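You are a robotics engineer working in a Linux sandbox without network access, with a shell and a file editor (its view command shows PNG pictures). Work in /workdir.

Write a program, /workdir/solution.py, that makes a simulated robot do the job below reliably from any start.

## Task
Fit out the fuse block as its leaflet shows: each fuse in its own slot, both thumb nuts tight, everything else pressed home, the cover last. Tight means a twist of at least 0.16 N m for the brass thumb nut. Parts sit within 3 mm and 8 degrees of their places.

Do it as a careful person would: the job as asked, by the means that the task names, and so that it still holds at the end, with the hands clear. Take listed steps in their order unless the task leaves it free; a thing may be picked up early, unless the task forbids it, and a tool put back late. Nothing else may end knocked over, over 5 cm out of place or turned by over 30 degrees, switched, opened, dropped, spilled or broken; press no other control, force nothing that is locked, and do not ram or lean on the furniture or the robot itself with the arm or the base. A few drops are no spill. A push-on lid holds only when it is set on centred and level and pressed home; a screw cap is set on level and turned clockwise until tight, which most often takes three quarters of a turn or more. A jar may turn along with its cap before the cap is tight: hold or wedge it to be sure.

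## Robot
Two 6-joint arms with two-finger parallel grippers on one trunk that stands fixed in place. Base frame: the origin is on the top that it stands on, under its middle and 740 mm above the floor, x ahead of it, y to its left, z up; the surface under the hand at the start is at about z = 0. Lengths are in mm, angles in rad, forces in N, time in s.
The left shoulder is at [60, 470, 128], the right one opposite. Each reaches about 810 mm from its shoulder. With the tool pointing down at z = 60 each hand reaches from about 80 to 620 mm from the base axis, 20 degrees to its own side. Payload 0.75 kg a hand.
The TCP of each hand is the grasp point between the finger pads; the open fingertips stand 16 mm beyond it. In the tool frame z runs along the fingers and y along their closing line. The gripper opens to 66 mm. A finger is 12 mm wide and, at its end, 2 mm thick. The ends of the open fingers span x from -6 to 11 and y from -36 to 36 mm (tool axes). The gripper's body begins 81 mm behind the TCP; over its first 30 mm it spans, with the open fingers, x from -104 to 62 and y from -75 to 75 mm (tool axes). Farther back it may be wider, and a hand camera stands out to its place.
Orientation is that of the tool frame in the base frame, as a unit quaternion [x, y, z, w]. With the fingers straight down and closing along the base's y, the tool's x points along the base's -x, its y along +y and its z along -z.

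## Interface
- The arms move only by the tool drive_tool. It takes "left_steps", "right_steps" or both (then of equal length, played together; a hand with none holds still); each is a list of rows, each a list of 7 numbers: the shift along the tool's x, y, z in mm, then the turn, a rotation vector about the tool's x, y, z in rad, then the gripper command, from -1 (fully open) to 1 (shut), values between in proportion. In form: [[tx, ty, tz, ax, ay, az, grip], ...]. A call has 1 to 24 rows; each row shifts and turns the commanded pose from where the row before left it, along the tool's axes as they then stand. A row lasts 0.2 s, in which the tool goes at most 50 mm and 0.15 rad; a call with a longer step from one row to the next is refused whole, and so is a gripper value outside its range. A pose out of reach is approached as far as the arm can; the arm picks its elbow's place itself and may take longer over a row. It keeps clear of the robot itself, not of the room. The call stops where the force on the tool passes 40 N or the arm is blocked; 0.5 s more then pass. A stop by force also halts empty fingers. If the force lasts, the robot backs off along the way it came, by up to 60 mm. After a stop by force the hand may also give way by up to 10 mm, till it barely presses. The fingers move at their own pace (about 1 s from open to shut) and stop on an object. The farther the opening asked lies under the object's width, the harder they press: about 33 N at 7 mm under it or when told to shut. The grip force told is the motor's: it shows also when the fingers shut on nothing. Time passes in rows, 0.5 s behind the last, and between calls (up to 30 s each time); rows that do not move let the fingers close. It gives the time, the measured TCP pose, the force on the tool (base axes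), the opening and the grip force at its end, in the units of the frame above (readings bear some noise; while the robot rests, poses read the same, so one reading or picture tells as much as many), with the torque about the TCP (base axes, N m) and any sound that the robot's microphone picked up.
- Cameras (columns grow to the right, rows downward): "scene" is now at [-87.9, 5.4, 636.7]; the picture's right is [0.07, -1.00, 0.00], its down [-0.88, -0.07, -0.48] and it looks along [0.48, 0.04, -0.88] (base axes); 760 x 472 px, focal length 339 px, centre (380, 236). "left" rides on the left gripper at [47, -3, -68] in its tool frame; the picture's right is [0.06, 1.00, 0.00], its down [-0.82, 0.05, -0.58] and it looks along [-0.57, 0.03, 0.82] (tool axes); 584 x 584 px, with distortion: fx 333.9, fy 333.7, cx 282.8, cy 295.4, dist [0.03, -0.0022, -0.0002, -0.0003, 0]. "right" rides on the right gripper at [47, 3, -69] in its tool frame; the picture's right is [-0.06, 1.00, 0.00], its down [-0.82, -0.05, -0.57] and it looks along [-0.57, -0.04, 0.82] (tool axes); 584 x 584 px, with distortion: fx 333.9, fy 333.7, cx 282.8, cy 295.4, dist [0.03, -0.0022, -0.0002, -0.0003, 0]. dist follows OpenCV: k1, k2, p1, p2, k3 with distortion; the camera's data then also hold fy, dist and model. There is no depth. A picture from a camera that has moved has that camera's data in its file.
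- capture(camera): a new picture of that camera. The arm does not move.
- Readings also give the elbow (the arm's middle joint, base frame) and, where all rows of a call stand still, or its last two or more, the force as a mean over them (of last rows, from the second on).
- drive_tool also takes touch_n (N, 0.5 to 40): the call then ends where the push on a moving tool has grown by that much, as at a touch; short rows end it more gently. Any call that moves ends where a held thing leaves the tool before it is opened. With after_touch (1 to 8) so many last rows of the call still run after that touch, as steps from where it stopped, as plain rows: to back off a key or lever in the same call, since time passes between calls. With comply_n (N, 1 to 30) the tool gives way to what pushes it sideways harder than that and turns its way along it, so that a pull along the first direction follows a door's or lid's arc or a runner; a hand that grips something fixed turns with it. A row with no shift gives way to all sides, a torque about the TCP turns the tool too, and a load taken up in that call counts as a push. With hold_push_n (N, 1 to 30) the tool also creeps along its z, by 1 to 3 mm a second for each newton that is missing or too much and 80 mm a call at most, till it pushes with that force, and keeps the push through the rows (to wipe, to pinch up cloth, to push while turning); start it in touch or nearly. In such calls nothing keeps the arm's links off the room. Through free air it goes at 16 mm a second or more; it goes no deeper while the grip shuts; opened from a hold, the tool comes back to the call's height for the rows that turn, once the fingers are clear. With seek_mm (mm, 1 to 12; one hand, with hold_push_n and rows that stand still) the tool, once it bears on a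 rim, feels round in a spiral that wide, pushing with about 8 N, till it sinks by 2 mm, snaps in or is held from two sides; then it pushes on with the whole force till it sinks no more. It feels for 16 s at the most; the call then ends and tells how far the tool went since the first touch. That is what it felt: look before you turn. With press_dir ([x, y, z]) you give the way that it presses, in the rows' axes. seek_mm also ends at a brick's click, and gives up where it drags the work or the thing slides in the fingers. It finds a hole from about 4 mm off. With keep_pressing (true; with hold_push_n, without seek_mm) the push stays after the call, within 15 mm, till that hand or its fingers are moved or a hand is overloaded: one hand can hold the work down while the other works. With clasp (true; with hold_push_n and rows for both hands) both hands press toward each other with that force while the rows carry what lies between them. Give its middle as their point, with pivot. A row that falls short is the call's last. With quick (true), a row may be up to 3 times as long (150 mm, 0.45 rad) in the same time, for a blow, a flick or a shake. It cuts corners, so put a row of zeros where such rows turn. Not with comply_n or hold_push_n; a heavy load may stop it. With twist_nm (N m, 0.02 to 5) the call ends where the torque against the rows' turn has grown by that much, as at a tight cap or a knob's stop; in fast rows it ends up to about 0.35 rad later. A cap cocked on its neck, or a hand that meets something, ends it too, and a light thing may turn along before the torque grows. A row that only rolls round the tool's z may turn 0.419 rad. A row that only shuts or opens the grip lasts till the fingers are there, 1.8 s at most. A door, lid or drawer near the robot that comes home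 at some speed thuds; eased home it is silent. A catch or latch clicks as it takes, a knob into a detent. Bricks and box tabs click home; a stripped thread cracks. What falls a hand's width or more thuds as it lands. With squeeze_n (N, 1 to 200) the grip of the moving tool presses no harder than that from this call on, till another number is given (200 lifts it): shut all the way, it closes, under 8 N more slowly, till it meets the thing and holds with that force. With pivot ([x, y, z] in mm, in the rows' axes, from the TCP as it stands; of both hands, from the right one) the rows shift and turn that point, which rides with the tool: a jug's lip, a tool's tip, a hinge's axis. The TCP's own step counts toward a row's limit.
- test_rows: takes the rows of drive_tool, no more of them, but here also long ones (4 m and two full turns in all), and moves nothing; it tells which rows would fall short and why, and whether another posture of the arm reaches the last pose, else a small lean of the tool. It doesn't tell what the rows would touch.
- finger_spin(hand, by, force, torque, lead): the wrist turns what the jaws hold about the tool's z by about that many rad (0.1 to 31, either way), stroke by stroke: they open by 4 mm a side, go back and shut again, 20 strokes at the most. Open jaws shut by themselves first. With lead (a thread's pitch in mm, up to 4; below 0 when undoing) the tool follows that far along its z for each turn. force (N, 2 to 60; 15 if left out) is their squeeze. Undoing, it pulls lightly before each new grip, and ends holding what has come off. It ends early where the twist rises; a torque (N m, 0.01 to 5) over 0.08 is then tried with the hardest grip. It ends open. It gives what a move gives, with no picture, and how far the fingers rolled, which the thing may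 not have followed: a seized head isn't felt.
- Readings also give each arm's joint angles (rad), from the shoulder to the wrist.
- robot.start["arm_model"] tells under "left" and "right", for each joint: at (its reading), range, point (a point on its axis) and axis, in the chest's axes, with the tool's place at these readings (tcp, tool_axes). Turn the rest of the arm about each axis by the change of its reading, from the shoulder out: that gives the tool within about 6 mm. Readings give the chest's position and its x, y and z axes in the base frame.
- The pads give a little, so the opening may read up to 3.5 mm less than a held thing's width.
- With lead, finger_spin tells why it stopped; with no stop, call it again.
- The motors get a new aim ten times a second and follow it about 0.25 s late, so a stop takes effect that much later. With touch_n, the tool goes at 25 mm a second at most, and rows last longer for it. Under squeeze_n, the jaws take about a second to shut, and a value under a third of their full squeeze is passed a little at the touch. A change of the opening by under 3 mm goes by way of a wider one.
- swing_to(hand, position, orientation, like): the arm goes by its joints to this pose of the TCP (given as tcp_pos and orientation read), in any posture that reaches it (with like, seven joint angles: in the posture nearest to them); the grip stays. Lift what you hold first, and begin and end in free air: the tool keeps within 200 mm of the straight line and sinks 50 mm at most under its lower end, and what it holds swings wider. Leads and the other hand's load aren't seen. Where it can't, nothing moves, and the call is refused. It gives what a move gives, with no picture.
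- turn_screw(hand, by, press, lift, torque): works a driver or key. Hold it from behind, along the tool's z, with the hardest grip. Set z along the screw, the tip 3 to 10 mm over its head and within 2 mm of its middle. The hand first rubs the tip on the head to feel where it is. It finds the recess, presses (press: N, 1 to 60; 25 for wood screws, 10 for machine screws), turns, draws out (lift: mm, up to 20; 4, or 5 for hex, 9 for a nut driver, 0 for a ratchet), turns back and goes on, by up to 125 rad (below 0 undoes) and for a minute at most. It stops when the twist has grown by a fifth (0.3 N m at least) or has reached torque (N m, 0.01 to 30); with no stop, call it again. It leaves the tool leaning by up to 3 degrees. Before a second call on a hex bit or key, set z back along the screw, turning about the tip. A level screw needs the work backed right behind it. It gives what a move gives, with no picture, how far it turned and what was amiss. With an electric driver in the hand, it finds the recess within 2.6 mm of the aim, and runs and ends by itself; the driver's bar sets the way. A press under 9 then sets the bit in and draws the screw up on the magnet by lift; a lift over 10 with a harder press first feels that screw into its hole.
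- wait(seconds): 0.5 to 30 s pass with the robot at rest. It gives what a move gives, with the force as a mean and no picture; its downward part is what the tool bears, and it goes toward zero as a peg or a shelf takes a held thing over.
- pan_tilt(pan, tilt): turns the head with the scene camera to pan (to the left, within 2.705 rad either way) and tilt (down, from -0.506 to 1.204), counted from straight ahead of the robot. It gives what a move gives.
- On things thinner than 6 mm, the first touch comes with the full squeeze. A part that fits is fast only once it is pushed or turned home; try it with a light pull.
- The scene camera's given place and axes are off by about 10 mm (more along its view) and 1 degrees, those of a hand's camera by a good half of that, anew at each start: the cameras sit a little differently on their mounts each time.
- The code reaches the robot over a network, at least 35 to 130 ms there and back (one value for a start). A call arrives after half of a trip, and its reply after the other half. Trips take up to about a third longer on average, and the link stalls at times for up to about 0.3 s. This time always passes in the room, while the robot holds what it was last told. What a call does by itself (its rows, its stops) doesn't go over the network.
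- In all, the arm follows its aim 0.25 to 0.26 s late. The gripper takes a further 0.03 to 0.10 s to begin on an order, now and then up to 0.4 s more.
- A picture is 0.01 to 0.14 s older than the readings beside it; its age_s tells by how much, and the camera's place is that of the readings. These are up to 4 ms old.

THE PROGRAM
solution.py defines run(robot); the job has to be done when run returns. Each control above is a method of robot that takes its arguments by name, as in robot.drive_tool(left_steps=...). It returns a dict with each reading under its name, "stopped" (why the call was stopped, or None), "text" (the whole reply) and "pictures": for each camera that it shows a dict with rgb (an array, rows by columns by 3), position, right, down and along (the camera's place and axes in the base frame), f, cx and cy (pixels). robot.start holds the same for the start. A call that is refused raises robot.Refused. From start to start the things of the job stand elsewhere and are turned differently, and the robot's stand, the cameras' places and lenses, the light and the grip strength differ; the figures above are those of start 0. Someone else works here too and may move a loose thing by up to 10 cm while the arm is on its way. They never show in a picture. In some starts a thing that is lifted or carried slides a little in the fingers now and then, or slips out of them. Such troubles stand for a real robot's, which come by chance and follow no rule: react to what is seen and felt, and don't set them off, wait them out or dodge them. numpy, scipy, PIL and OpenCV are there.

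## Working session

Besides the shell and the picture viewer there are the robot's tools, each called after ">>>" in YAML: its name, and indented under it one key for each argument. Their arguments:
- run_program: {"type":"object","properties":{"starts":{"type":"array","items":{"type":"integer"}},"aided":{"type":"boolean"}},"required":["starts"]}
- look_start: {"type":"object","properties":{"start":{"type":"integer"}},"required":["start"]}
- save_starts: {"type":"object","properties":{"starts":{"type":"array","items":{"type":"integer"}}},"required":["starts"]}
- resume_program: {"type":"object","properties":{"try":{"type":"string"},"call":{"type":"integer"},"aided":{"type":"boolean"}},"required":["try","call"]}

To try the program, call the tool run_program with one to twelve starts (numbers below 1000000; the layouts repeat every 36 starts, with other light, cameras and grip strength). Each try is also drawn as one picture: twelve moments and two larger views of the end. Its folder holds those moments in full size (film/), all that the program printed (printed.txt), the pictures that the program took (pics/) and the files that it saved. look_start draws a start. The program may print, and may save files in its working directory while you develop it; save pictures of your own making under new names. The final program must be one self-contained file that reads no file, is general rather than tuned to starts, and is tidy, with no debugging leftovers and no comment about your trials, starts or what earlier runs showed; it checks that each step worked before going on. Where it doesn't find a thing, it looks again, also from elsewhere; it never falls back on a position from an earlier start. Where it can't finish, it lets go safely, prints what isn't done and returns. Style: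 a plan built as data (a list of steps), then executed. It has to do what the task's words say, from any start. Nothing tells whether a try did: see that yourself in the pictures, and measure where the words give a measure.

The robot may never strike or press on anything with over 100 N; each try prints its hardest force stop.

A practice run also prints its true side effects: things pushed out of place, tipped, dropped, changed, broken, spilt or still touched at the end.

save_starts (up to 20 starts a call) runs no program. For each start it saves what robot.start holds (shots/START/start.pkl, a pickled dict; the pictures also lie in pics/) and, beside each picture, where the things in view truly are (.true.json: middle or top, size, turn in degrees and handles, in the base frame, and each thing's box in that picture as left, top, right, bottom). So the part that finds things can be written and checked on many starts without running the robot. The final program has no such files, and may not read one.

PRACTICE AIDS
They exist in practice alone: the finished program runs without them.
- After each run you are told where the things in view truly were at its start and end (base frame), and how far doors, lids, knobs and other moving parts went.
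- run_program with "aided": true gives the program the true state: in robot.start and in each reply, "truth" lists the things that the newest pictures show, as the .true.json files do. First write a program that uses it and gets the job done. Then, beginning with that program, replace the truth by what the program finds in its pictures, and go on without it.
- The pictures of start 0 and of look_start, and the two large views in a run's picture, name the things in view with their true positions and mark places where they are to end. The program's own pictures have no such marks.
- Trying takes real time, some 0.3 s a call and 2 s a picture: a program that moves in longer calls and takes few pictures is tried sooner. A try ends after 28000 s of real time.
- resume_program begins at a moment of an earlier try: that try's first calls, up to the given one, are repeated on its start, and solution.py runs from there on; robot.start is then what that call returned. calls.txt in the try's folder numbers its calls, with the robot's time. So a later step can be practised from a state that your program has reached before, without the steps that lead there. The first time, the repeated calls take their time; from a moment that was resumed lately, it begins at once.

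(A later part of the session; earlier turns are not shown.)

View /workdir/view/m0.png

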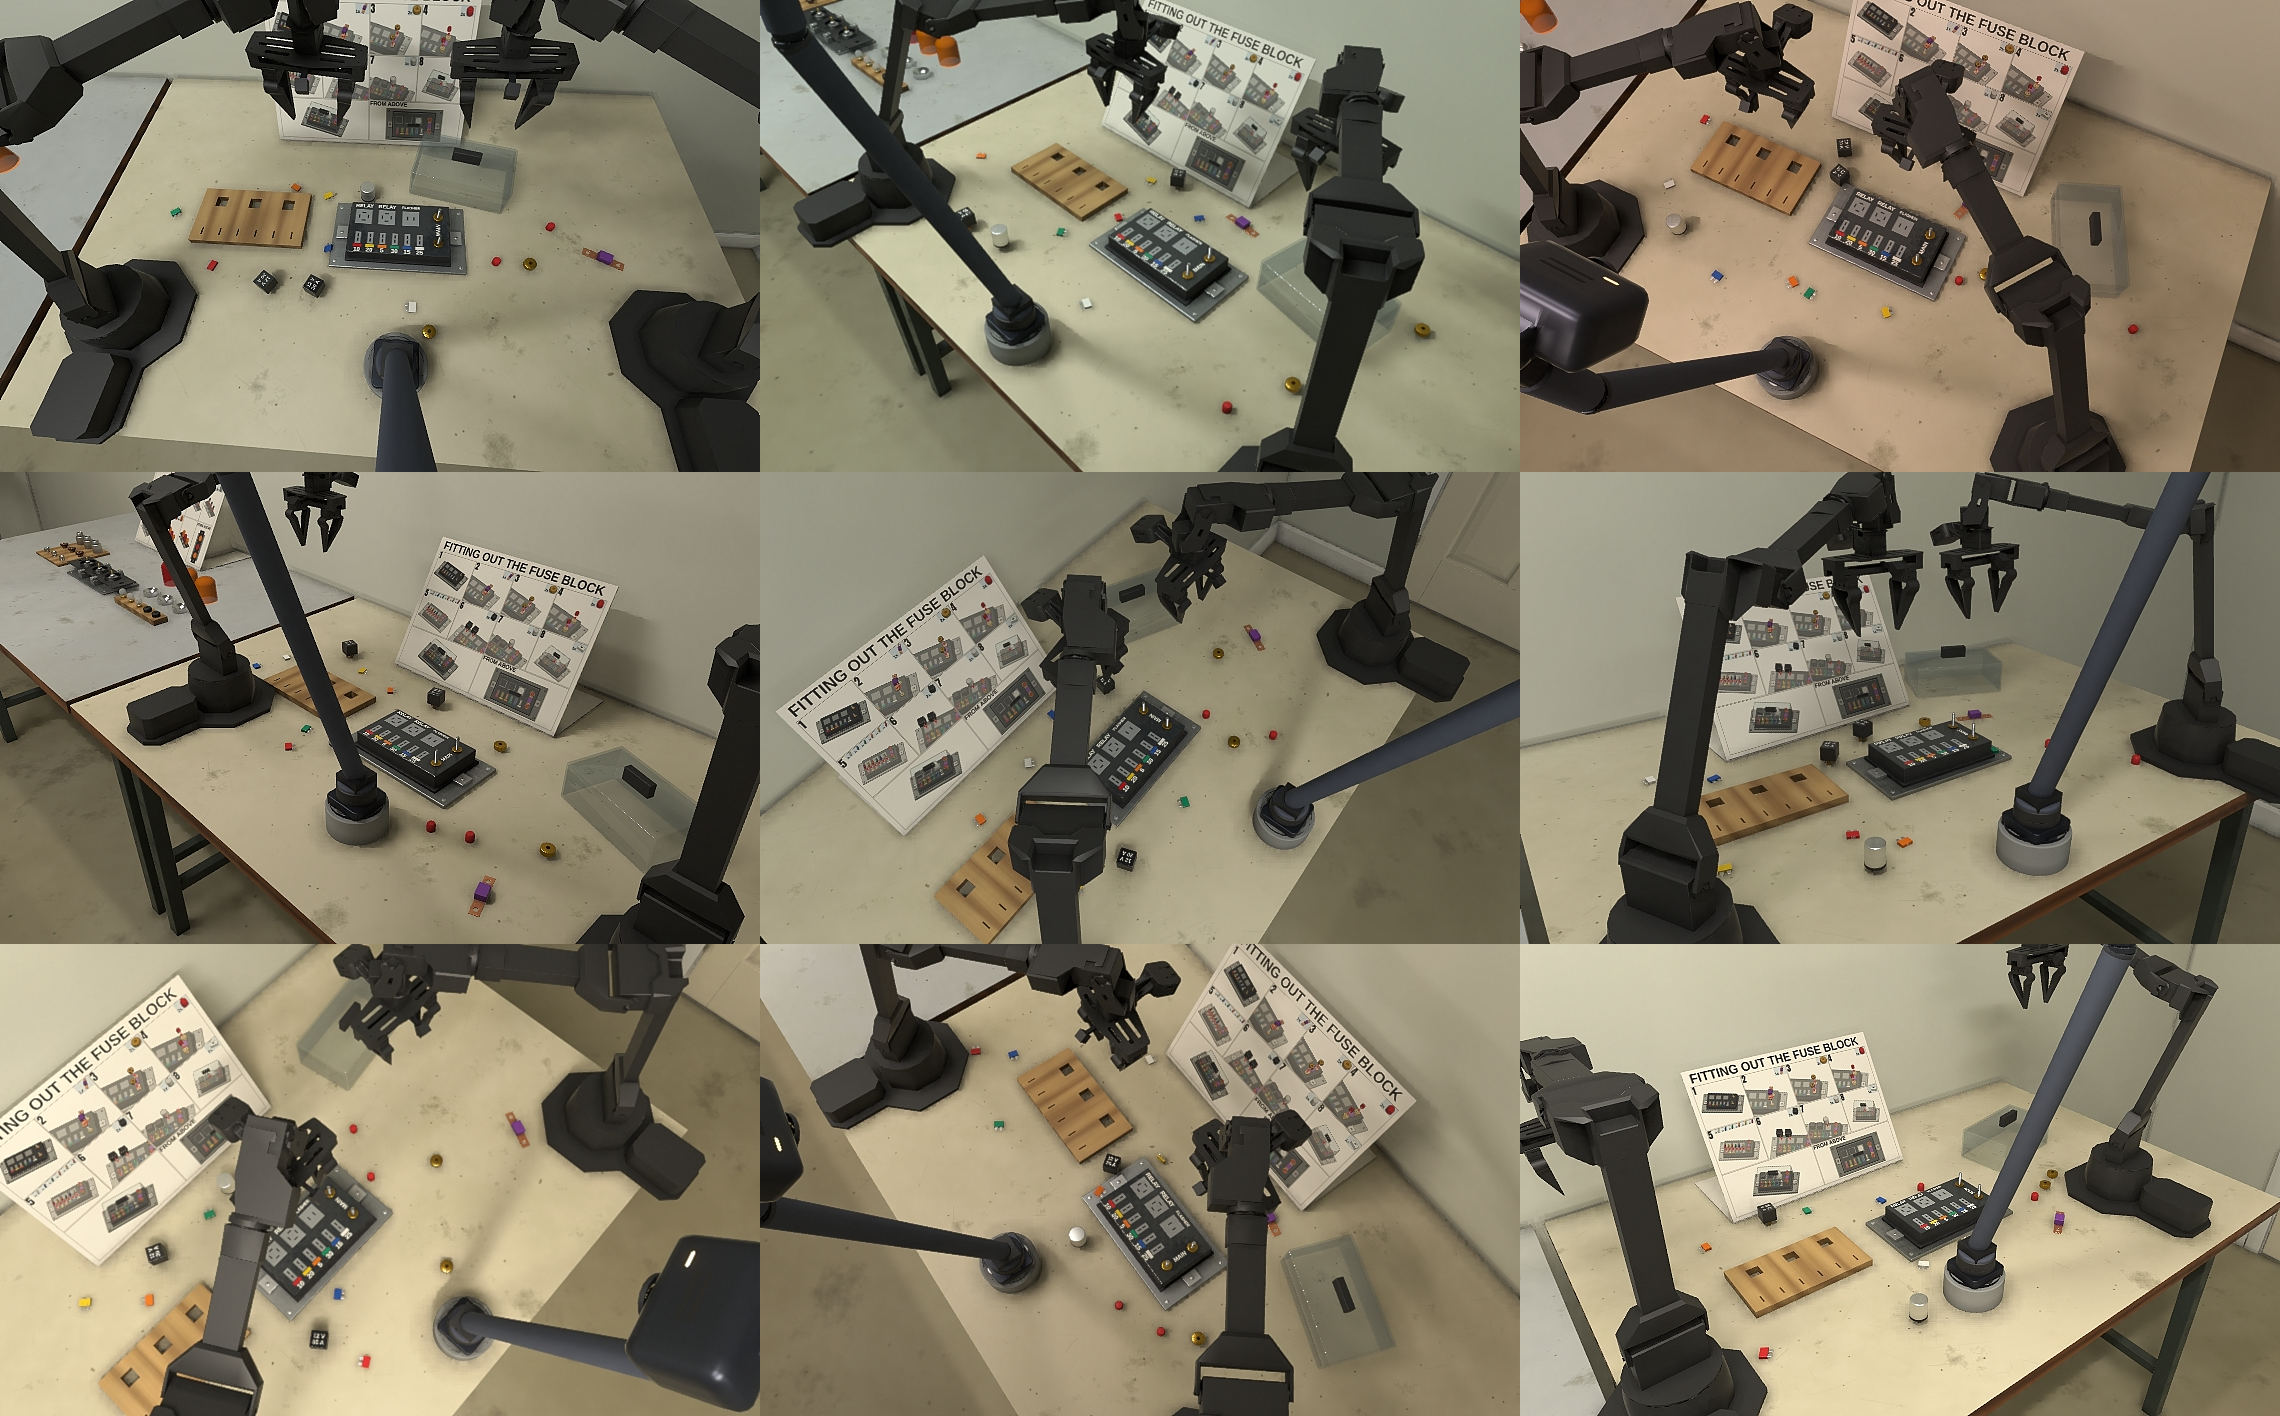

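View /workdir/view/m1.png

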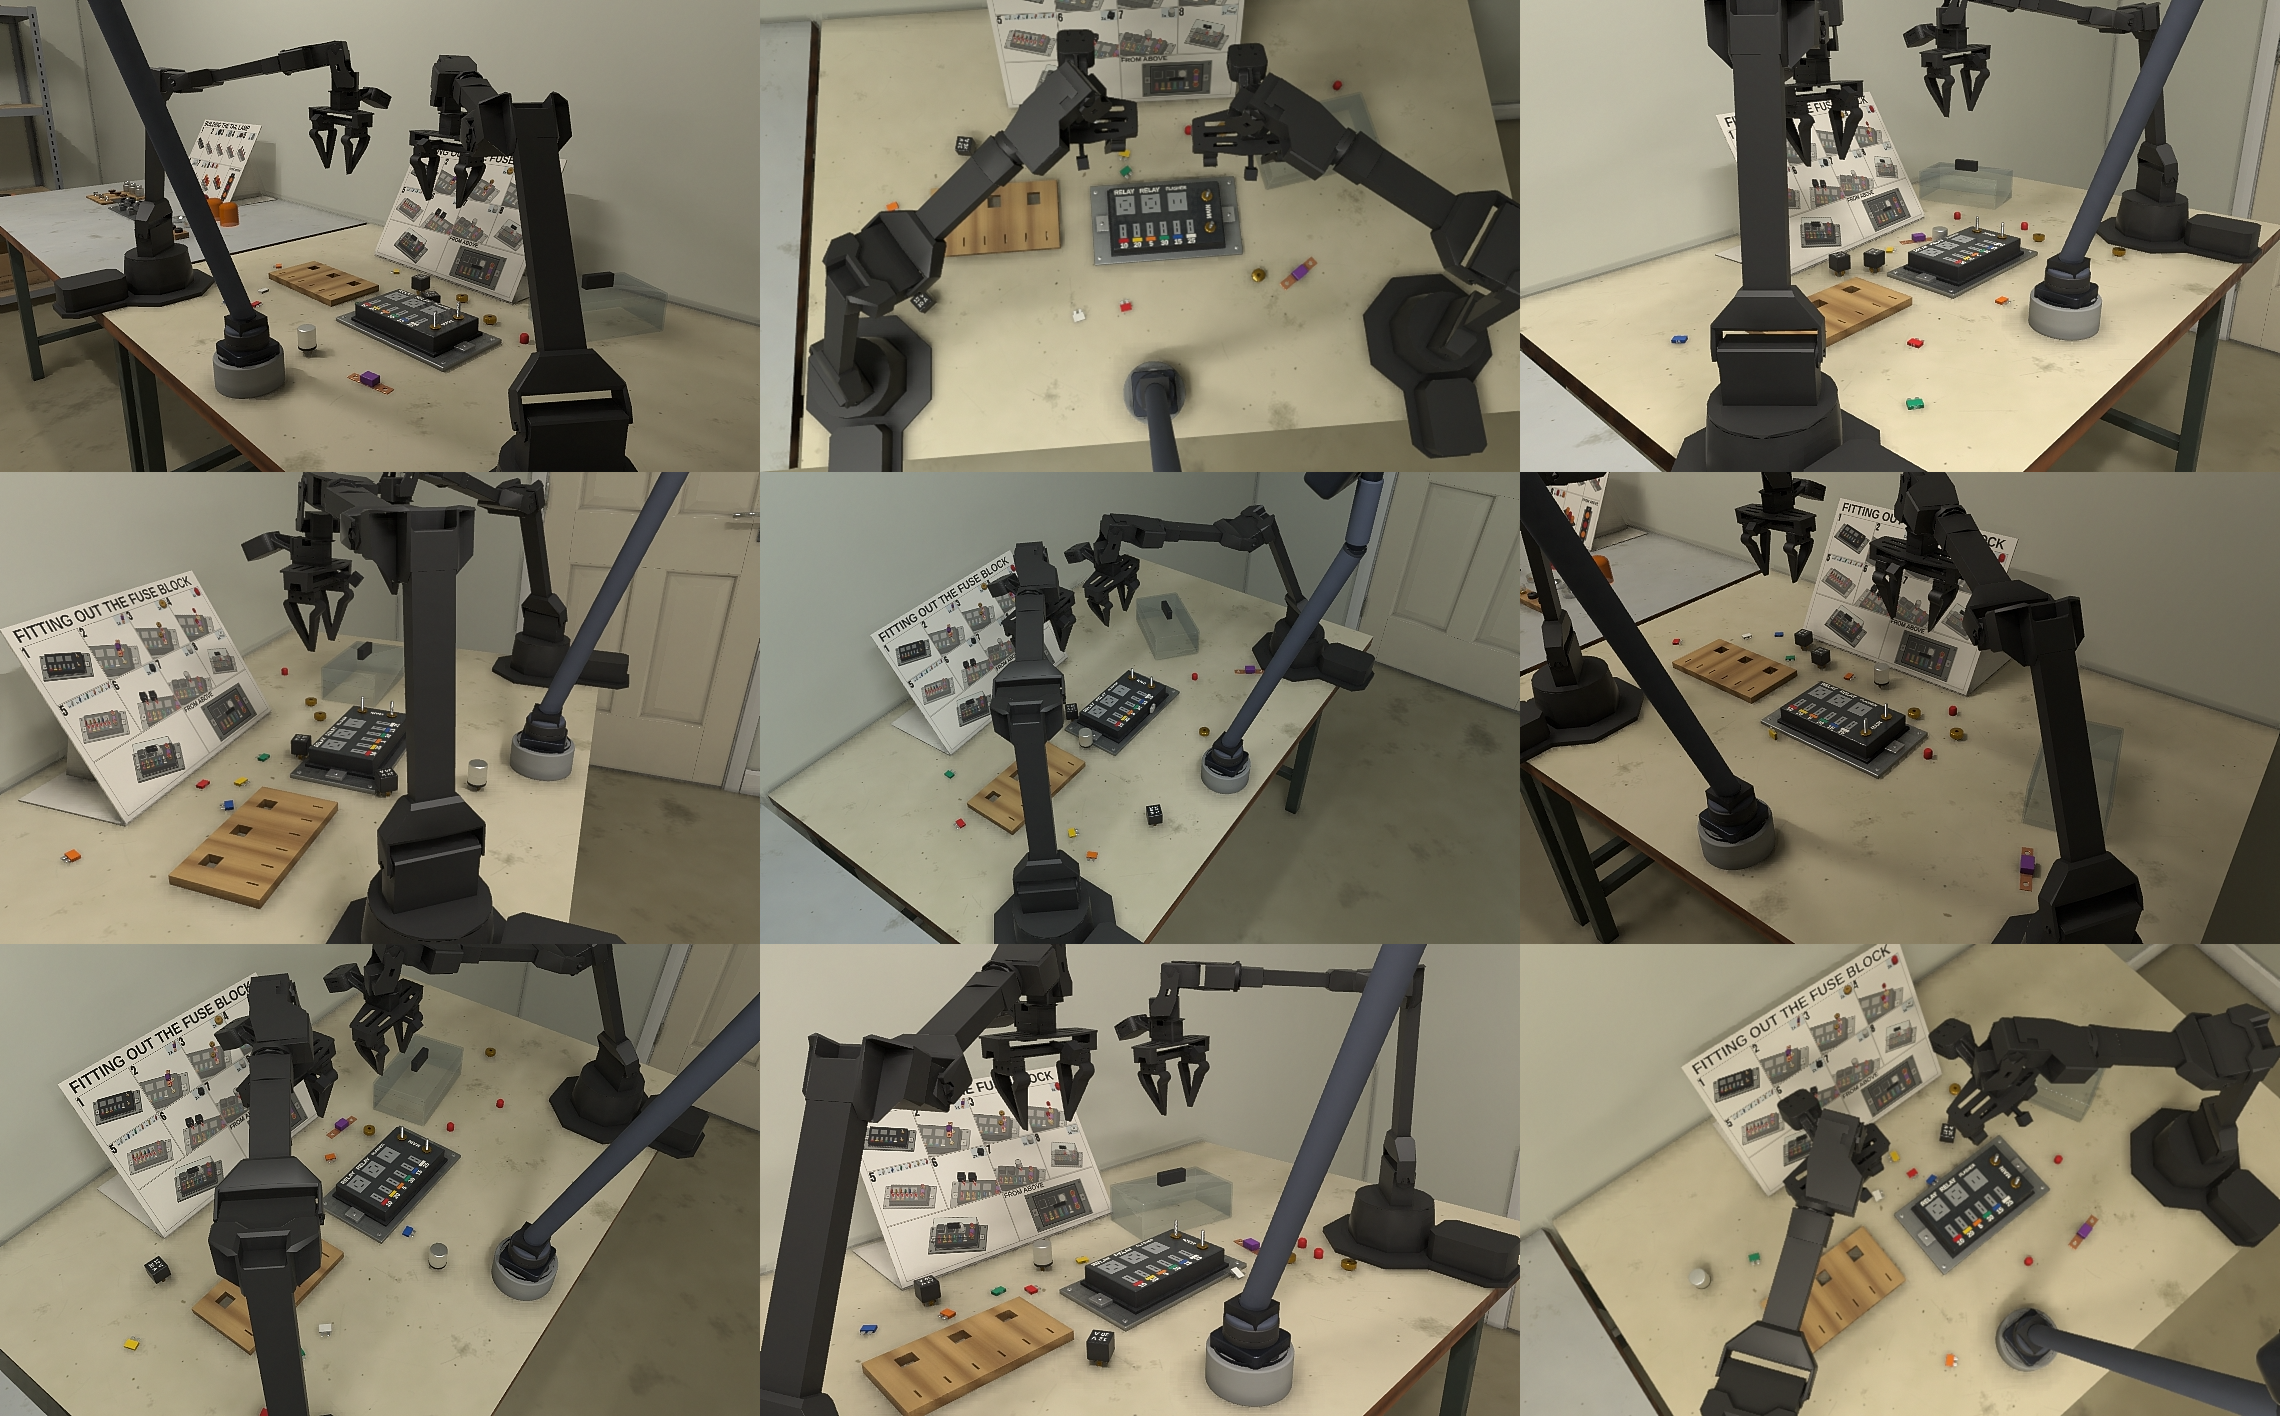

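```bash
cd /workdir; python3 -c "
import json,pickle,numpy as np
from collections import defaultdict
D=defaultdict(list)
for i in range(36):
    T={}
    for c in ['scene','left','right']:
        for t in json.load(open(f'shots/{i}/pics/000_{c}.true.json'))['things']:
            T[(t['name'],tuple(t['centre']))]=t
    for (n,_),t in T.items(): D[n].append((i,*[int(v) for v in t['centre']],int(t['yaw']),t['tilt'],t['foot_top_z']))
    if i==0: print(set(k for t in T.values() for k in t))
for n,v in D.items():
    a=np.array([x[1:6] for x in v])
    print(n,len(v),'min',a.min(0),'max',a.max(0))
    odd=[x for x in v if x[6][1]!=np.median([y[6][1] for y in v])]
    print('   odd',odd)
print(D['fuse rest'])
print(D['clear cover'])
"

```

```text
{'box', 'foot_top_z', 'name', 'yaw', 'tilt', 'size', 'centre'}
main fuse strip 35 min [  22 -415    7 -172    0] max [468 104   7 171   0]
   odd []
orange fuse 34 min [  53  -24    3 -175   90] max [530 516  11 151  90]
   odd [(7, 207, 21, 11, -92, 90, [8.0, 14.0])]
red fuse 33 min [  54  -44    3 -177   63] max [501 544   8 178 115]
   odd [(21, 209, 239, 8, -90, 63, [-3.0, 20.0]), (24, 168, -9, 7, -3, 115, [0.0, 13.0])]
blue fuse 32 min [  85  -64    3 -169   90] max [487 543   8 167 113]
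   odd [(0, 213, 140, 8, -90, 90, [0.0, 16.0]), (17, 323, -64, 6, -169, 113, [0.0, 13.0])]
yellow fuse 32 min [  80 -107    3 -174   90] max [503 521  10 172 180]
   odd [(7, 339, 11, 10, -174, 180, [0.0, 20.0]), (14, 207, 138, 10, -14, 180, [0.0, 20.0]), (34, 170, 91, 9, 0, 90, [0.0, 18.0])]
white fuse 35 min [ 101 -207    3 -168    0] max [494 529  18 178  90]
   odd [(13, 233, -73, 18, -168, 0, [8.0, 28.0]), (16, 164, -192, 7, -1, 89, [0.0, 14.0]), (30, 234, -23, 18, 178, 15, [7.0, 28.0]), (31, 265, 75, 11, -149, 90, [8.0, 14.0])]
green fuse 35 min [  31 -162    3 -173    0] max [478 469  18 175  90]
   odd [(5, 254, -162, 11, 78, 90, [8.0, 14.0]), (21, 165, 194, 7, 0, 71, [-2.0, 15.0]), (27, 361, 11, 18, 57, 0, [8.0, 28.0])]
black relay 71 min [  12 -143   18 -175    0] max [478 559  18 174   0]
   odd []
silver flasher can 34 min [   3 -126   22 -164    0] max [488 419  22 177   0]
   odd []
brass thumb nut 67 min [  58 -497    7 -174    0] max [514  40   7 175   0]
   odd []
red stud boot 69 min [  73 -513    7 -180    0] max [597   8   7 179   0]
   odd []
clear cover 36 min [  50 -455   48 -167    0] max [627 -93  48 176   0]
   odd []
fuse rest 35 min [220 205   7 -90   0] max [320 355   7 -90   0]
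   odd []
leaflet 16 min [524  27 133 -94   0] max [634 221 133 -85   0]
   odd []
[(0, 270, 305, 7, -90, 0, [0.0, 14.0]), (1, 320, 255, 7, -90, 0, [0.0, 14.0]), (2, 320, 255, 7, -90, 0, [0.0, 14.0]), (3, 220, 355, 7, -90, 0, [0.0, 14.0]), (4, 320, 355, 7, -90, 0, [0.0, 14.0]), (5, 320, 255, 7, -90, 0, [0.0, 14.0]), (6, 320, 355, 7, -90, 0, [0.0, 14.0]), (7, 270, 205, 7, -90, 0, [0.0, 14.0]), (8, 220, 205, 7, -90, 0, [0.0, 14.0]), (9, 320, 255, 7, -90, 0, [0.0, 14.0]), (10, 320, 255, 7, -90, 0, [0.0, 14.0]), (11, 270, 205, 7, -90, 0, [0.0, 14.0]), (12, 320, 355, 7, -90, 0, [0.0, 14.0]), (13, 320, 255, 7, -90, 0, [0.0, 14.0]), (14, 320, 355, 7, -90, 0, [0.0, 14.0]), (15, 320, 255, 7, -90, 0, [0.0, 14.0]), (16, 270, 205, 7, -90, 0, [0.0, 14.0]), (17, 270, 205, 7, -90, 0, [0.0, 14.0]), (18, 320, 355, 7, -90, 0, [0.0, 14.0]), (19, 320, 305, 7, -90, 0, [0.0, 14.0]), (20, 320, 255, 7, -90, 0, [0.0, 14.0]), (22, 320, 355, 7, -90, 0, [0.0, 14.0]), (23, 320, 355, 7, -90, 0, [0.0, 14.0]), (24, 270, 205, 7, -90, 0, [0.0, 14.0]), (25, 320, 255, 7, -90, 0, [0.0, 14.0]), (26, 320, 255, 7, -90, 0, [0.0, 14.0]), (27, 320, 305, 7, -90, 0, [0.0, 14.0]), (28, 320, 355, 7, -90, 0, [0.0, 14.0]), (29, 320, 255, 7, -90, 0, [0.0, 14.0]), (30, 320, 255, 7, -90, 0, [0.0, 14.0]), (31, 320, 255, 7, -90, 0, [0.0, 14.0]), (32, 320, 205, 7, -90, 0, [0.0, 14.0]), (33, 320, 255, 7, -90, 0, [0.0, 14.0]), (34, 270, 305, 7, -90, 0, [0.0, 14.0]), (35, 320, 255, 7, -90, 0, [0.0, 14.0])]
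[(0, 391, -120, 48, 78, 0, [0.0, 95.0]), (1, 397, -304, 48, -100, 0, [0.0, 95.0]), (2, 445, -381, 48, -158, 0, [0.0, 95.0]), (3, 310, -302, 48, -111, 0, [0.0, 95.0]), (4, 509, -217, 48, -116, 0, [0.0, 95.0]), (5, 570, -316, 48, 70, 0, [0.0, 95.0]), (6, 526, -287, 48, -81, 0, [0.0, 95.0]), (7, 414, -384, 48, 69, 0, [0.0, 95.0]), (8, 327, -410, 48, -78, 0, [0.0, 95.0]), (9, 546, -241, 48, -27, 0, [0.0, 95.0]), (10, 412, -317, 48, -80, 0, [0.0, 95.0]), (11, 508, -455, 48, -167, 0, [0.0, 95.0]), (12, 400, -228, 48, -90, 0, [0.0, 95.0]), (13, 383, -357, 48, 140, 0, [0.0, 95.0]), (14, 377, -334, 48, 15, 0, [0.0, 95.0]), (15, 402, -294, 48, 99, 0, [0.0, 95.0]), (16, 394, -285, 48, -102, 0, [0.0, 95.0]), (17, 352, -377, 48, 26, 0, [0.0, 95.0]), (18, 494, -186, 48, 176, 0, [0.0, 95.0]), (19, 399, -428, 48, -38, 0, [0.0, 95.0]), (20, 530, -340, 48, 58, 0, [0.0, 95.0]), (21, 455, -178, 48, -100, 0, [0.0, 95.0]), (22, 429, -93, 48, -88, 0, [0.0, 95.0]), (23, 627, -242, 48, -103, 0, [0.0, 95.0]), (24, 369, -404, 48, 137, 0, [0.0, 95.0]), (25, 50, -188, 48, -58, 0, [0.0, 95.0]), (26, 546, -344, 48, -143, 0, [0.0, 95.0]), (27, 505, -219, 48, -2, 0, [0.0, 95.0]), (28, 421, -148, 48, 86, 0, [0.0, 95.0]), (29, 495, -346, 48, 129, 0, [0.0, 95.0]), (30, 456, -354, 48, 76, 0, [0.0, 95.0]), (31, 534, -343, 48, 70, 0, [0.0, 95.0]), (32, 542, -409, 48, 110, 0, [0.0, 95.0]), (33, 425, -395, 48, 2, 0, [0.0, 95.0]), (34, 509, -151, 48, -4, 0, [0.0, 95.0]), (35, 522, -238, 48, 96, 0, [0.0, 95.0])]
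```

```bash
cd /workdir; cat > solution.py <<'EOF'
import os, time
import numpy as np
from scipy.spatial.transform import Rotation as Rot
np.set_printoptions(precision=3, suppress=True)

def pose(r, h):
    return np.array(r[h+'_tcp_pos'], float), Rot.from_quat(r[h+'_orientation']).as_matrix()

def rows_between(p0, R0, p1, R1, grip, step=45., turn=0.14):
    rv = Rot.from_matrix(R0.T @ R1).as_rotvec()
    n = int(max(1, np.ceil(np.linalg.norm(p1-p0)/step), np.ceil(np.linalg.norm(rv)/turn)))
    rows = []
    R = R0
    for i in range(n):
        rows.append([*(R.T @ (p1-p0)/n), *(rv/n), grip])
        R = R @ Rot.from_rotvec(rv/n).as_matrix()
    return [[float(v) for v in r] for r in rows]

DOWN = np.diag([-1., 1, -1])
def ori(yaw=0, pitch=0):
    return Rot.from_euler('z', yaw, degrees=True).as_matrix() @ Rot.from_euler('y', pitch, degrees=True).as_matrix() @ DOWN

def run(robot):
    print(os.getcwd(), os.cpu_count(), [a for a in dir(robot) if not a.startswith('_')])
    print(robot.start.keys())
    if 'truth' in robot.start: print(robot.start['truth'])
    st = {'r': robot.start}
    def go(h, p, R, pic=True):
        p0, R0 = pose(st['r'], h)
        rows = rows_between(p0, R0, np.array(p, float), R, -1)
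        t = time.time()
        for i in range(0, len(rows), 24):
            st['r'] = robot.drive_tool(**{h+'_steps': rows[i:i+24]})
        r = st['r']
        p1, R1 = pose(r, h)
        print('go', h, p, 'err', p1-p, np.degrees(Rot.from_matrix(R1 @ R.T).as_rotvec()), r['stopped'], list(r['pictures']), time.time()-t)
        print(r['text'])
        if pic:
            t = time.time()
            c = robot.capture(camera=h)
            print('cap', time.time()-t, c.keys(), c['text'])
    go('right', [330, -300, 250], ori(), False)
    go('left', [430, 60, 150], ori(0, -20))
    go('left', [480, 150, 190], ori(0, -20))
    go('left', [480, 10, 190], ori(0, -20))
    go('left', [440, 150, 110], ori(0, -20))
    go('left', [440, 10, 110], ori(0, -20))
    go('left', [220, 0, 150], ori(0, 25))
    go('left', [220, 50, 80], ori(0, 25))
    go('left', [220, -50, 80], ori(0, 25))
EOF
```

```text
(no output)
```

>>> run_program:
  starts: [0]
  aided: true

```text
start 0: the program ran to its end; ended at 13 s after 17 calls; force stops 0; side effects: none; picture: runs/004_start0/film.png
truly, at the start (base frame, mm): main fuse strip middle [224.0, -387.0, 7.0], turned 156.0 degrees; orange fuse middle [356.0, 230.0, 3.0], turned 151.0 degrees; red fuse middle [162.0, 361.0, 3.0], turned -107.0 degrees; blue fuse middle [213.0, 140.0, 8.0], turned -90.0 degrees; yellow fuse middle [333.0, 156.0, 3.0], turned 33.0 degrees; white fuse middle [105.0, -23.0, 3.0], turned -91.0 degrees; green fuse middle [273.0, 469.0, 3.0], turned 39.0 degrees; black relay middle [128.0, 239.0, 18.0], turned 149.0 degrees; black relay middle [126.0, 151.0, 18.0], turned -24.0 degrees; silver flasher can middle [334.0, 73.0, 22.0], turned 156.0 degrees; brass thumb nut middle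 [63.0, -55.0, 7.0], turned 157.0 degrees; red stud boot middle [286.0, -296.0, 7.0], turned 138.0 degrees; brass thumb nut middle [201.0, -244.0, 7.0], turned -157.0 degrees; red stud boot middle [203.0, -182.0, 7.0], turned -49.0 degrees; clear cover middle [391.0, -120.0, 48.0], turned 78.0 degrees; fuse rest middle [270.0, 305.0, 7.0], turned -90.0 degrees
truly, at the end (base frame, mm): main fuse strip middle [224.0, -387.0, 7.0], turned 156.0 degrees; orange fuse middle [356.0, 230.0, 3.0], turned 151.0 degrees; red fuse middle [162.0, 361.0, 3.0], turned -107.0 degrees; blue fuse middle [213.0, 140.0, 8.0], turned -90.0 degrees; yellow fuse middle [333.0, 156.0, 3.0], turned 33.0 degrees; white fuse middle [105.0, -23.0, 3.0], turned -91.0 degrees; green fuse middle [273.0, 469.0, 3.0], turned 39.0 degrees; black relay middle [128.0, 239.0, 18.0], turned 149.0 degrees; black relay middle [126.0, 151.0, 18.0], turned -24.0 degrees; silver flasher can middle [334.0, 73.0, 22.0], turned 156.0 degrees; brass thumb nut middle [63.0, -55.0, 7.0], turned 157.0 degrees; red stud boot middle [286.0, -296.0, 7.0], turned 138.0 degrees; brass thumb nut middle [201.0, -244.0, 7.0], turned -157.0 degrees; red stud boot middle [203.0, -182.0, 7.0], turned -49.0 degrees; clear cover middle [391.0, -120.0, 48.0], turned 78.0 degrees; fuse rest middle [270.0, 305.0, 7.0], turned -90.0 degrees
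ion: [0.0, 1.0, 0.003, -0.003]
right_contact_force: [1.4, 2.1, 0.6]
right_torque: [-0.01, 0.0, -0.07]
right_opening: 65.9
right_finger_force: 0.1
right_joint angles: [0.55, -0.117, 0.0, 1.637, 0.009, 1.623, 0.55]
right_elbow: [81.1, -456.6, 434.3]
left joints allow a turn about the tool's z of: [4.189, -1.92]
chest position: [0.1, -0.1, 128.0]
chest axes: [[1.0, 0.0, 0.0], [0.0, 1.0, 0.0], [0.0, 0.0, 1.0]]
head pan, tilt: [0.075, 1.072]
cap 2.3274693489074707 dict_keys(['stopped', 'text', 'taken', 'truth', 'pictures']) taken
go left [220, 50, 80] err [-1.3 -1.8  2.4] [-0.112  0.182  0.025] None [] 1.0083346366882324
clock: 11.9
left_tcp_pos: [218.7, 48.2, 82.4]
left_orientation: [0.0, 0.976, -0.001, -0.218]
left_contact_force: [2.2, -3.1, -0.7]
left_torque: [0.01, -0.02, 0.02]
left_opening: 66.1
left_finger_force: 0.1
left_joint angles: [1.047, 0.527, 0.0, 1.363, 0.38, 1.489, 0.969]
left_elbow: [160.2, 294.5, 354.5]
right_tcp_pos: [334.7, -299.6, 247.9]
right_orientation: [0.0, 1.0, 0.003, -0.003]
right_contact_force: [0.8, 1.4, 1.0]
right_torque: [-0.03, -0.03, -0.04]
right_opening: 65.9
right_finger_force: 0.1
right_joint angles: [0.55, -0.117, 0.0, 1.637, 0.009, 1.623, 0.55]
right_elbow: [81.1, -456.6, 434.3]
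left joints allow a turn about the tool's z of: [4.014, -2.094]
chest position: [0.1, -0.1, 128.0]
chest axes: [[1.0, 0.0, 0.0], [0.0, 1.0, 0.0], [0.0, 0.0, 1.0]]
head pan, tilt: [0.075, 1.072]
cap 1.7193636894226074 dict_keys(['stopped', 'text', 'taken', 'truth', 'pictures']) taken
go left [220, -50, 80] err [ 2.  11.8  4.9] [ 0.373  0.182 -0.435] None [] 1.222123384475708
clock: 13.2
left_tcp_pos: [222.0, -38.2, 84.9]
left_orientation: [0.003, 0.976, 0.004, -0.218]
left_contact_force: [-5.8, 15.7, 2.3]
left_torque: [0.02, 0.02, -0.28]
left_opening: 64.4
left_finger_force: 0.1
left_joint angles: [1.121, 0.866, 0.0, 0.742, 0.394, 1.731, 1.136]
left_elbow: [176.4, 229.7, 276.9]
right_tcp_pos: [334.6, -299.8, 248.0]
right_orientation: [0.0, 1.0, 0.003, -0.003]
right_contact_force: [1.0, 2.0, 0.5]
right_torque: [0.01, 0.01, -0.03]
right_opening: 65.9
right_finger_force: 0.1
right_joint angles: [0.55, -0.117, 0.0, 1.639, 0.009, 1.623, 0.55]
right_elbow: [81.1, -456.6, 434.3]
left joints allow a turn about the tool's z of: [4.189, -1.745]
chest position: [0.1, -0.1, 128.0]
chest axes: [[1.0, 0.0, 0.0], [0.0, 1.0, 0.0], [0.0, 0.0, 1.0]]
head pan, tilt: [0.075, 1.072]
cap 1.75494384765625 dict_keys(['stopped', 'text', 'taken', 'truth', 'pictures']) taken
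```

```bash
cd /workdir; ls -R runs/004_start0; head -c 2500 runs/004_start0/printed.txt; grep -E "^go|^cap" runs/004_start0/printed.txt; cat runs/004_start0/calls.txt | cut -c1-200
```

```text
runs/004_start0:
calls.txt
film
film.png
pics
printed.txt
solution.py

runs/004_start0/film:
00_0s.png
01_0s.png
02_6s.png
03_6s.png
04_6s.png
05_6s.png
06_11s.png
07_11s.png
08_11s.png
09_11s.png
10_13s.png
11_13s.png

runs/004_start0/pics:
000_left.json
000_left.png
000_right.json
000_right.png
000_scene.json
000_scene.png
003_left.json
003_left.png
005_left.json
005_left.png
008_left.json
008_left.png
010_left.json
010_left.png
012_left.json
012_left.png
015_left.json
015_left.png
017_left.json
017_left.png
019_left.json
019_left.png
/workdir/runs/004_start0 2 ['Refused', 'start']
dict_keys(['stopped', 'text', 'clock', 'left_tcp_pos', 'left_orientation', 'left_contact_force', 'left_torque', 'left_opening', 'left_finger_force', 'left_joint angles', 'left_elbow', 'right_tcp_pos', 'right_orientation', 'right_contact_force', 'right_torque', 'right_opening', 'right_finger_force', 'right_joint angles', 'right_elbow', 'chest position', 'chest axes', 'head pan, tilt', 'truth', 'pictures', 'arm_model'])
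[{'name': 'main fuse strip', 'centre': [224.0, -387.0, 7.0], 'size': [18.0, 76.0, 14.0], 'yaw': 156.0, 'tilt': 0, 'foot_top_z': [0.0, 14.0]}, {'name': 'orange fuse', 'centre': [356.0, 230.0, 3.0], 'size': [6.0, 19.0, 20.0], 'yaw': 151.0, 'tilt': 90, 'foot_top_z': [0.0, 6.0]}, {'name': 'red fuse', 'centre': [162.0, 361.0, 3.0], 'size': [6.0, 19.0, 20.0], 'yaw': -107.0, 'tilt': 90, 'foot_top_z': [0.0, 6.0]}, {'name': 'blue fuse', 'centre': [213.0, 140.0, 8.0], 'size': [6.0, 19.0, 20.0], 'yaw': -90.0, 'tilt': 90, 'foot_top_z': [0.0, 16.0]}, {'name': 'yellow fuse', 'centre': [333.0, 156.0, 3.0], 'size': [6.0, 19.0, 20.0], 'yaw': 33.0, 'tilt': 90, 'foot_top_z': [0.0, 6.0]}, {'name': 'white fuse', 'centre': [105.0, -23.0, 3.0], 'size': [6.0, 19.0, 20.0], 'yaw': -91.0, 'tilt': 90, 'foot_top_z': [0.0, 6.0]}, {'name': 'green fuse', 'centre': [273.0, 469.0, 3.0], 'size': [6.0, 19.0, 20.0], 'yaw': 39.0, 'tilt': 90, 'foot_top_z': [0.0, 6.0]}, {'name': 'black relay', 'centre': [128.0, 239.0, 18.0], 'size': [28.0, 28.0, 36.0], 'yaw': 149.0, 'tilt': 0, 'foot_top_z': [0.0, 37.0]}, {'name': 'black relay', 'centre': [126.0, 151.0, 18.0], 'size': [28.0, 28.0, 36.0], 'yaw': -24.0, 'tilt': 0, 'foot_top_z': [0.0, 37.0]}, {'name': 'silver flasher can', 'centre': [334.0, 73.0, 22.0], 'size': [30.0, 30.0, 45.0], 'yaw': 156.0, 'tilt': 0, 'foot_top_z': [0.0, 45.0]}, {'name': 'brass thumb nut', 'centre': [63.0, -55.0, 7.0], 'size': [24.0, 24.0, 13.0], 'yaw': 157.0, 'tilt': 0, 'foot_top_z': [0.0, 13.0]}, {'name': 'red stud boot', 'centre': [286.0, -296.0, 7.0], 'size': [15.0, 15.0, 15.0], 'yaw': 138.0, 'tilt': 0, 'foot_top_z': [0.0, 15.0]}, {'name': 'brass thumb nut', 'centre': [201.0, -244.0, 7.0], 'size': [24.0, 24.0, 13.0], 'yaw': -157.0, 'tilt': 0, 'foot_top_z': [0.0, 13.0]}, {'name': 'red stud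 boot', 'centre': [203.0, -182.0, 7.0], 'size': [15.0, 15.0, 15.0], 'yaw': -49.0, 'tilt': 0, 'foot_top_z': [0.0, 15.0]}, {'name': 'clear cover', 'centre': [391.0, -120.0, 48.0], 'size': [197.0, 117.0, 95.0], 'yaw': 78.0, 'tilt': 0go right [330, -300, 250] err [ 5.9  1.1 -1.3] [ 0.344  0.344 -0.115] None [] 1.5215253829956055
go left [430, 60, 150] err [-3.1  3.5 -1. ] [0.432 0.887 0.192] None [] 1.3792541027069092
cap 2.3489911556243896 dict_keys(['stopped', 'text', 'taken', 'truth', 'pictures']) taken
go left [480, 150, 190] err [ 6.2 -4.5 -7.9] [-0.305 -0.169  0.412] None [] 1.279693365097046
cap 1.6663146018981934 dict_keys(['stopped', 'text', 'taken', 'truth', 'pictures']) taken
go left [480, 10, 190] err [-2.7 34.8 10.6] [-0.677 -0.733 -0.119] None [] 1.5574626922607422
cap 2.2591192722320557 dict_keys(['stopped', 'text', 'taken', 'truth', 'pictures']) taken
go left [440, 150, 110] err [ 0.7 -7.6 -7.5] [ 0.531  0.416 -0.372] None [] 1.6631340980529785
cap 1.6122608184814453 dict_keys(['stopped', 'text', 'taken', 'truth', 'pictures']) taken
go left [440, 10, 110] err [-3.1  6.   5.5] [ 0.285  0.077 -0.299] None [] 1.1967732906341553
cap 1.6605861186981201 dict_keys(['stopped', 'text', 'taken', 'truth', 'pictures']) taken
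go left [220, 0, 150] err [ 5.5 -4.1 -9.1] [ 0.497 -0.875  0.125] None [] 1.9573876857757568
cap 2.3274693489074707 dict_keys(['stopped', 'text', 'taken', 'truth', 'pictures']) taken
go left [220, 50, 80] err [-1.3 -1.8  2.4] [-0.112  0.182  0.025] None [] 1.0083346366882324
cap 1.7193636894226074 dict_keys(['stopped', 'text', 'taken', 'truth', 'pictures']) taken
go left [220, -50, 80] err [ 2.  11.8  4.9] [ 0.373  0.182 -0.435] None [] 1.222123384475708
cap 1.75494384765625 dict_keys(['stopped', 'text', 'taken', 'truth', 'pictures']) taken
1 1.4 s drive_tool
2 2.8 s drive_tool
3 2.9 s capture
4 4.1 s drive_tool
5 4.2 s capture
6 5.7 s drive_tool
7 5.8 s capture
8 7.4 s drive_tool
9 7.5 s capture
10 8.8 s drive_tool
11 8.8 s capture
12 10.8 s drive_tool
13 10.9 s capture
14 11.9 s drive_tool
15 12.0 s capture
16 13.2 s drive_tool
17 13.3 s capture
```

View /workdir/runs/004_start0/film.png

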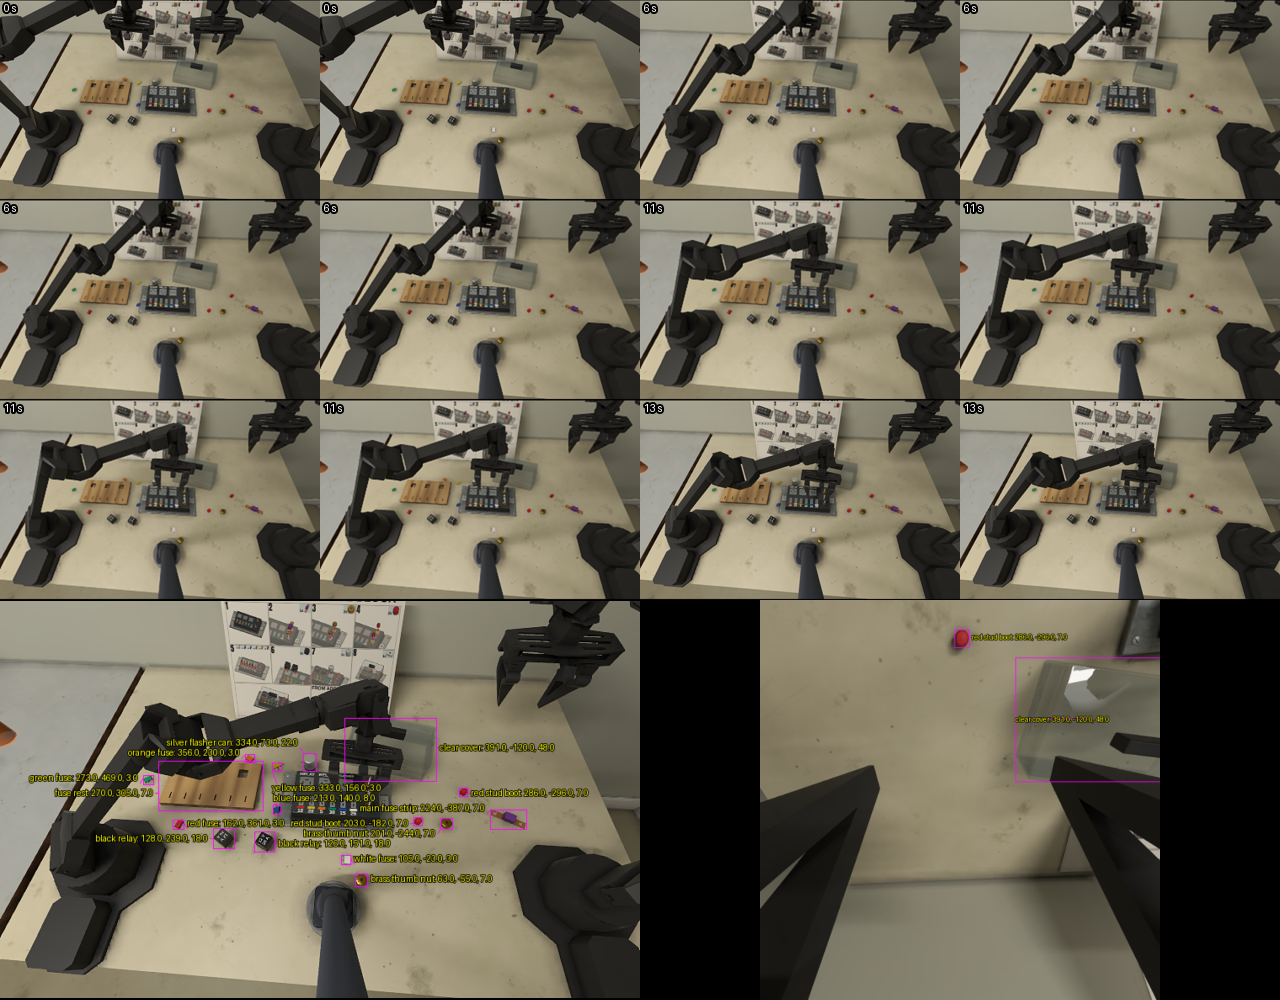

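```bash
cd /workdir; cat > mont.py <<'EOF'
import sys
from PIL import Image, ImageDraw
# usage: mont.py out cols scale rot files...
out, cols, scale, rot = sys.argv[1], int(sys.argv[2]), float(sys.argv[3]), int(sys.argv[4])
fs = sys.argv[5:]
ims = [Image.open(f).convert('RGB').rotate(rot) for f in fs]
w = int(max(i.width for i in ims)*scale); h = int(max(i.height for i in ims)*scale)
W = Image.new('RGB', (w*cols, h*((len(ims)+cols-1)//cols)))
for k, (i, f) in enumerate(zip(ims, fs)):
    i = i.resize((int(i.width*scale), int(i.height*scale)), Image.LANCZOS)
    ImageDraw.Draw(i).text((3, 3), f.split('/')[-1], fill=(255, 255, 0))
    W.paste(i, (w*(k%cols), h*(k//cols)))
W.save(out)
EOF
python3 mont.py view/a.png 2 1.4 180 runs/004_start0/pics/{005,008,010,012}_left.png
python3 mont.py view/b.png 2 1.4 180 runs/004_start0/pics/{003,015,017,019}_left.png
```

```text
(no output)
```

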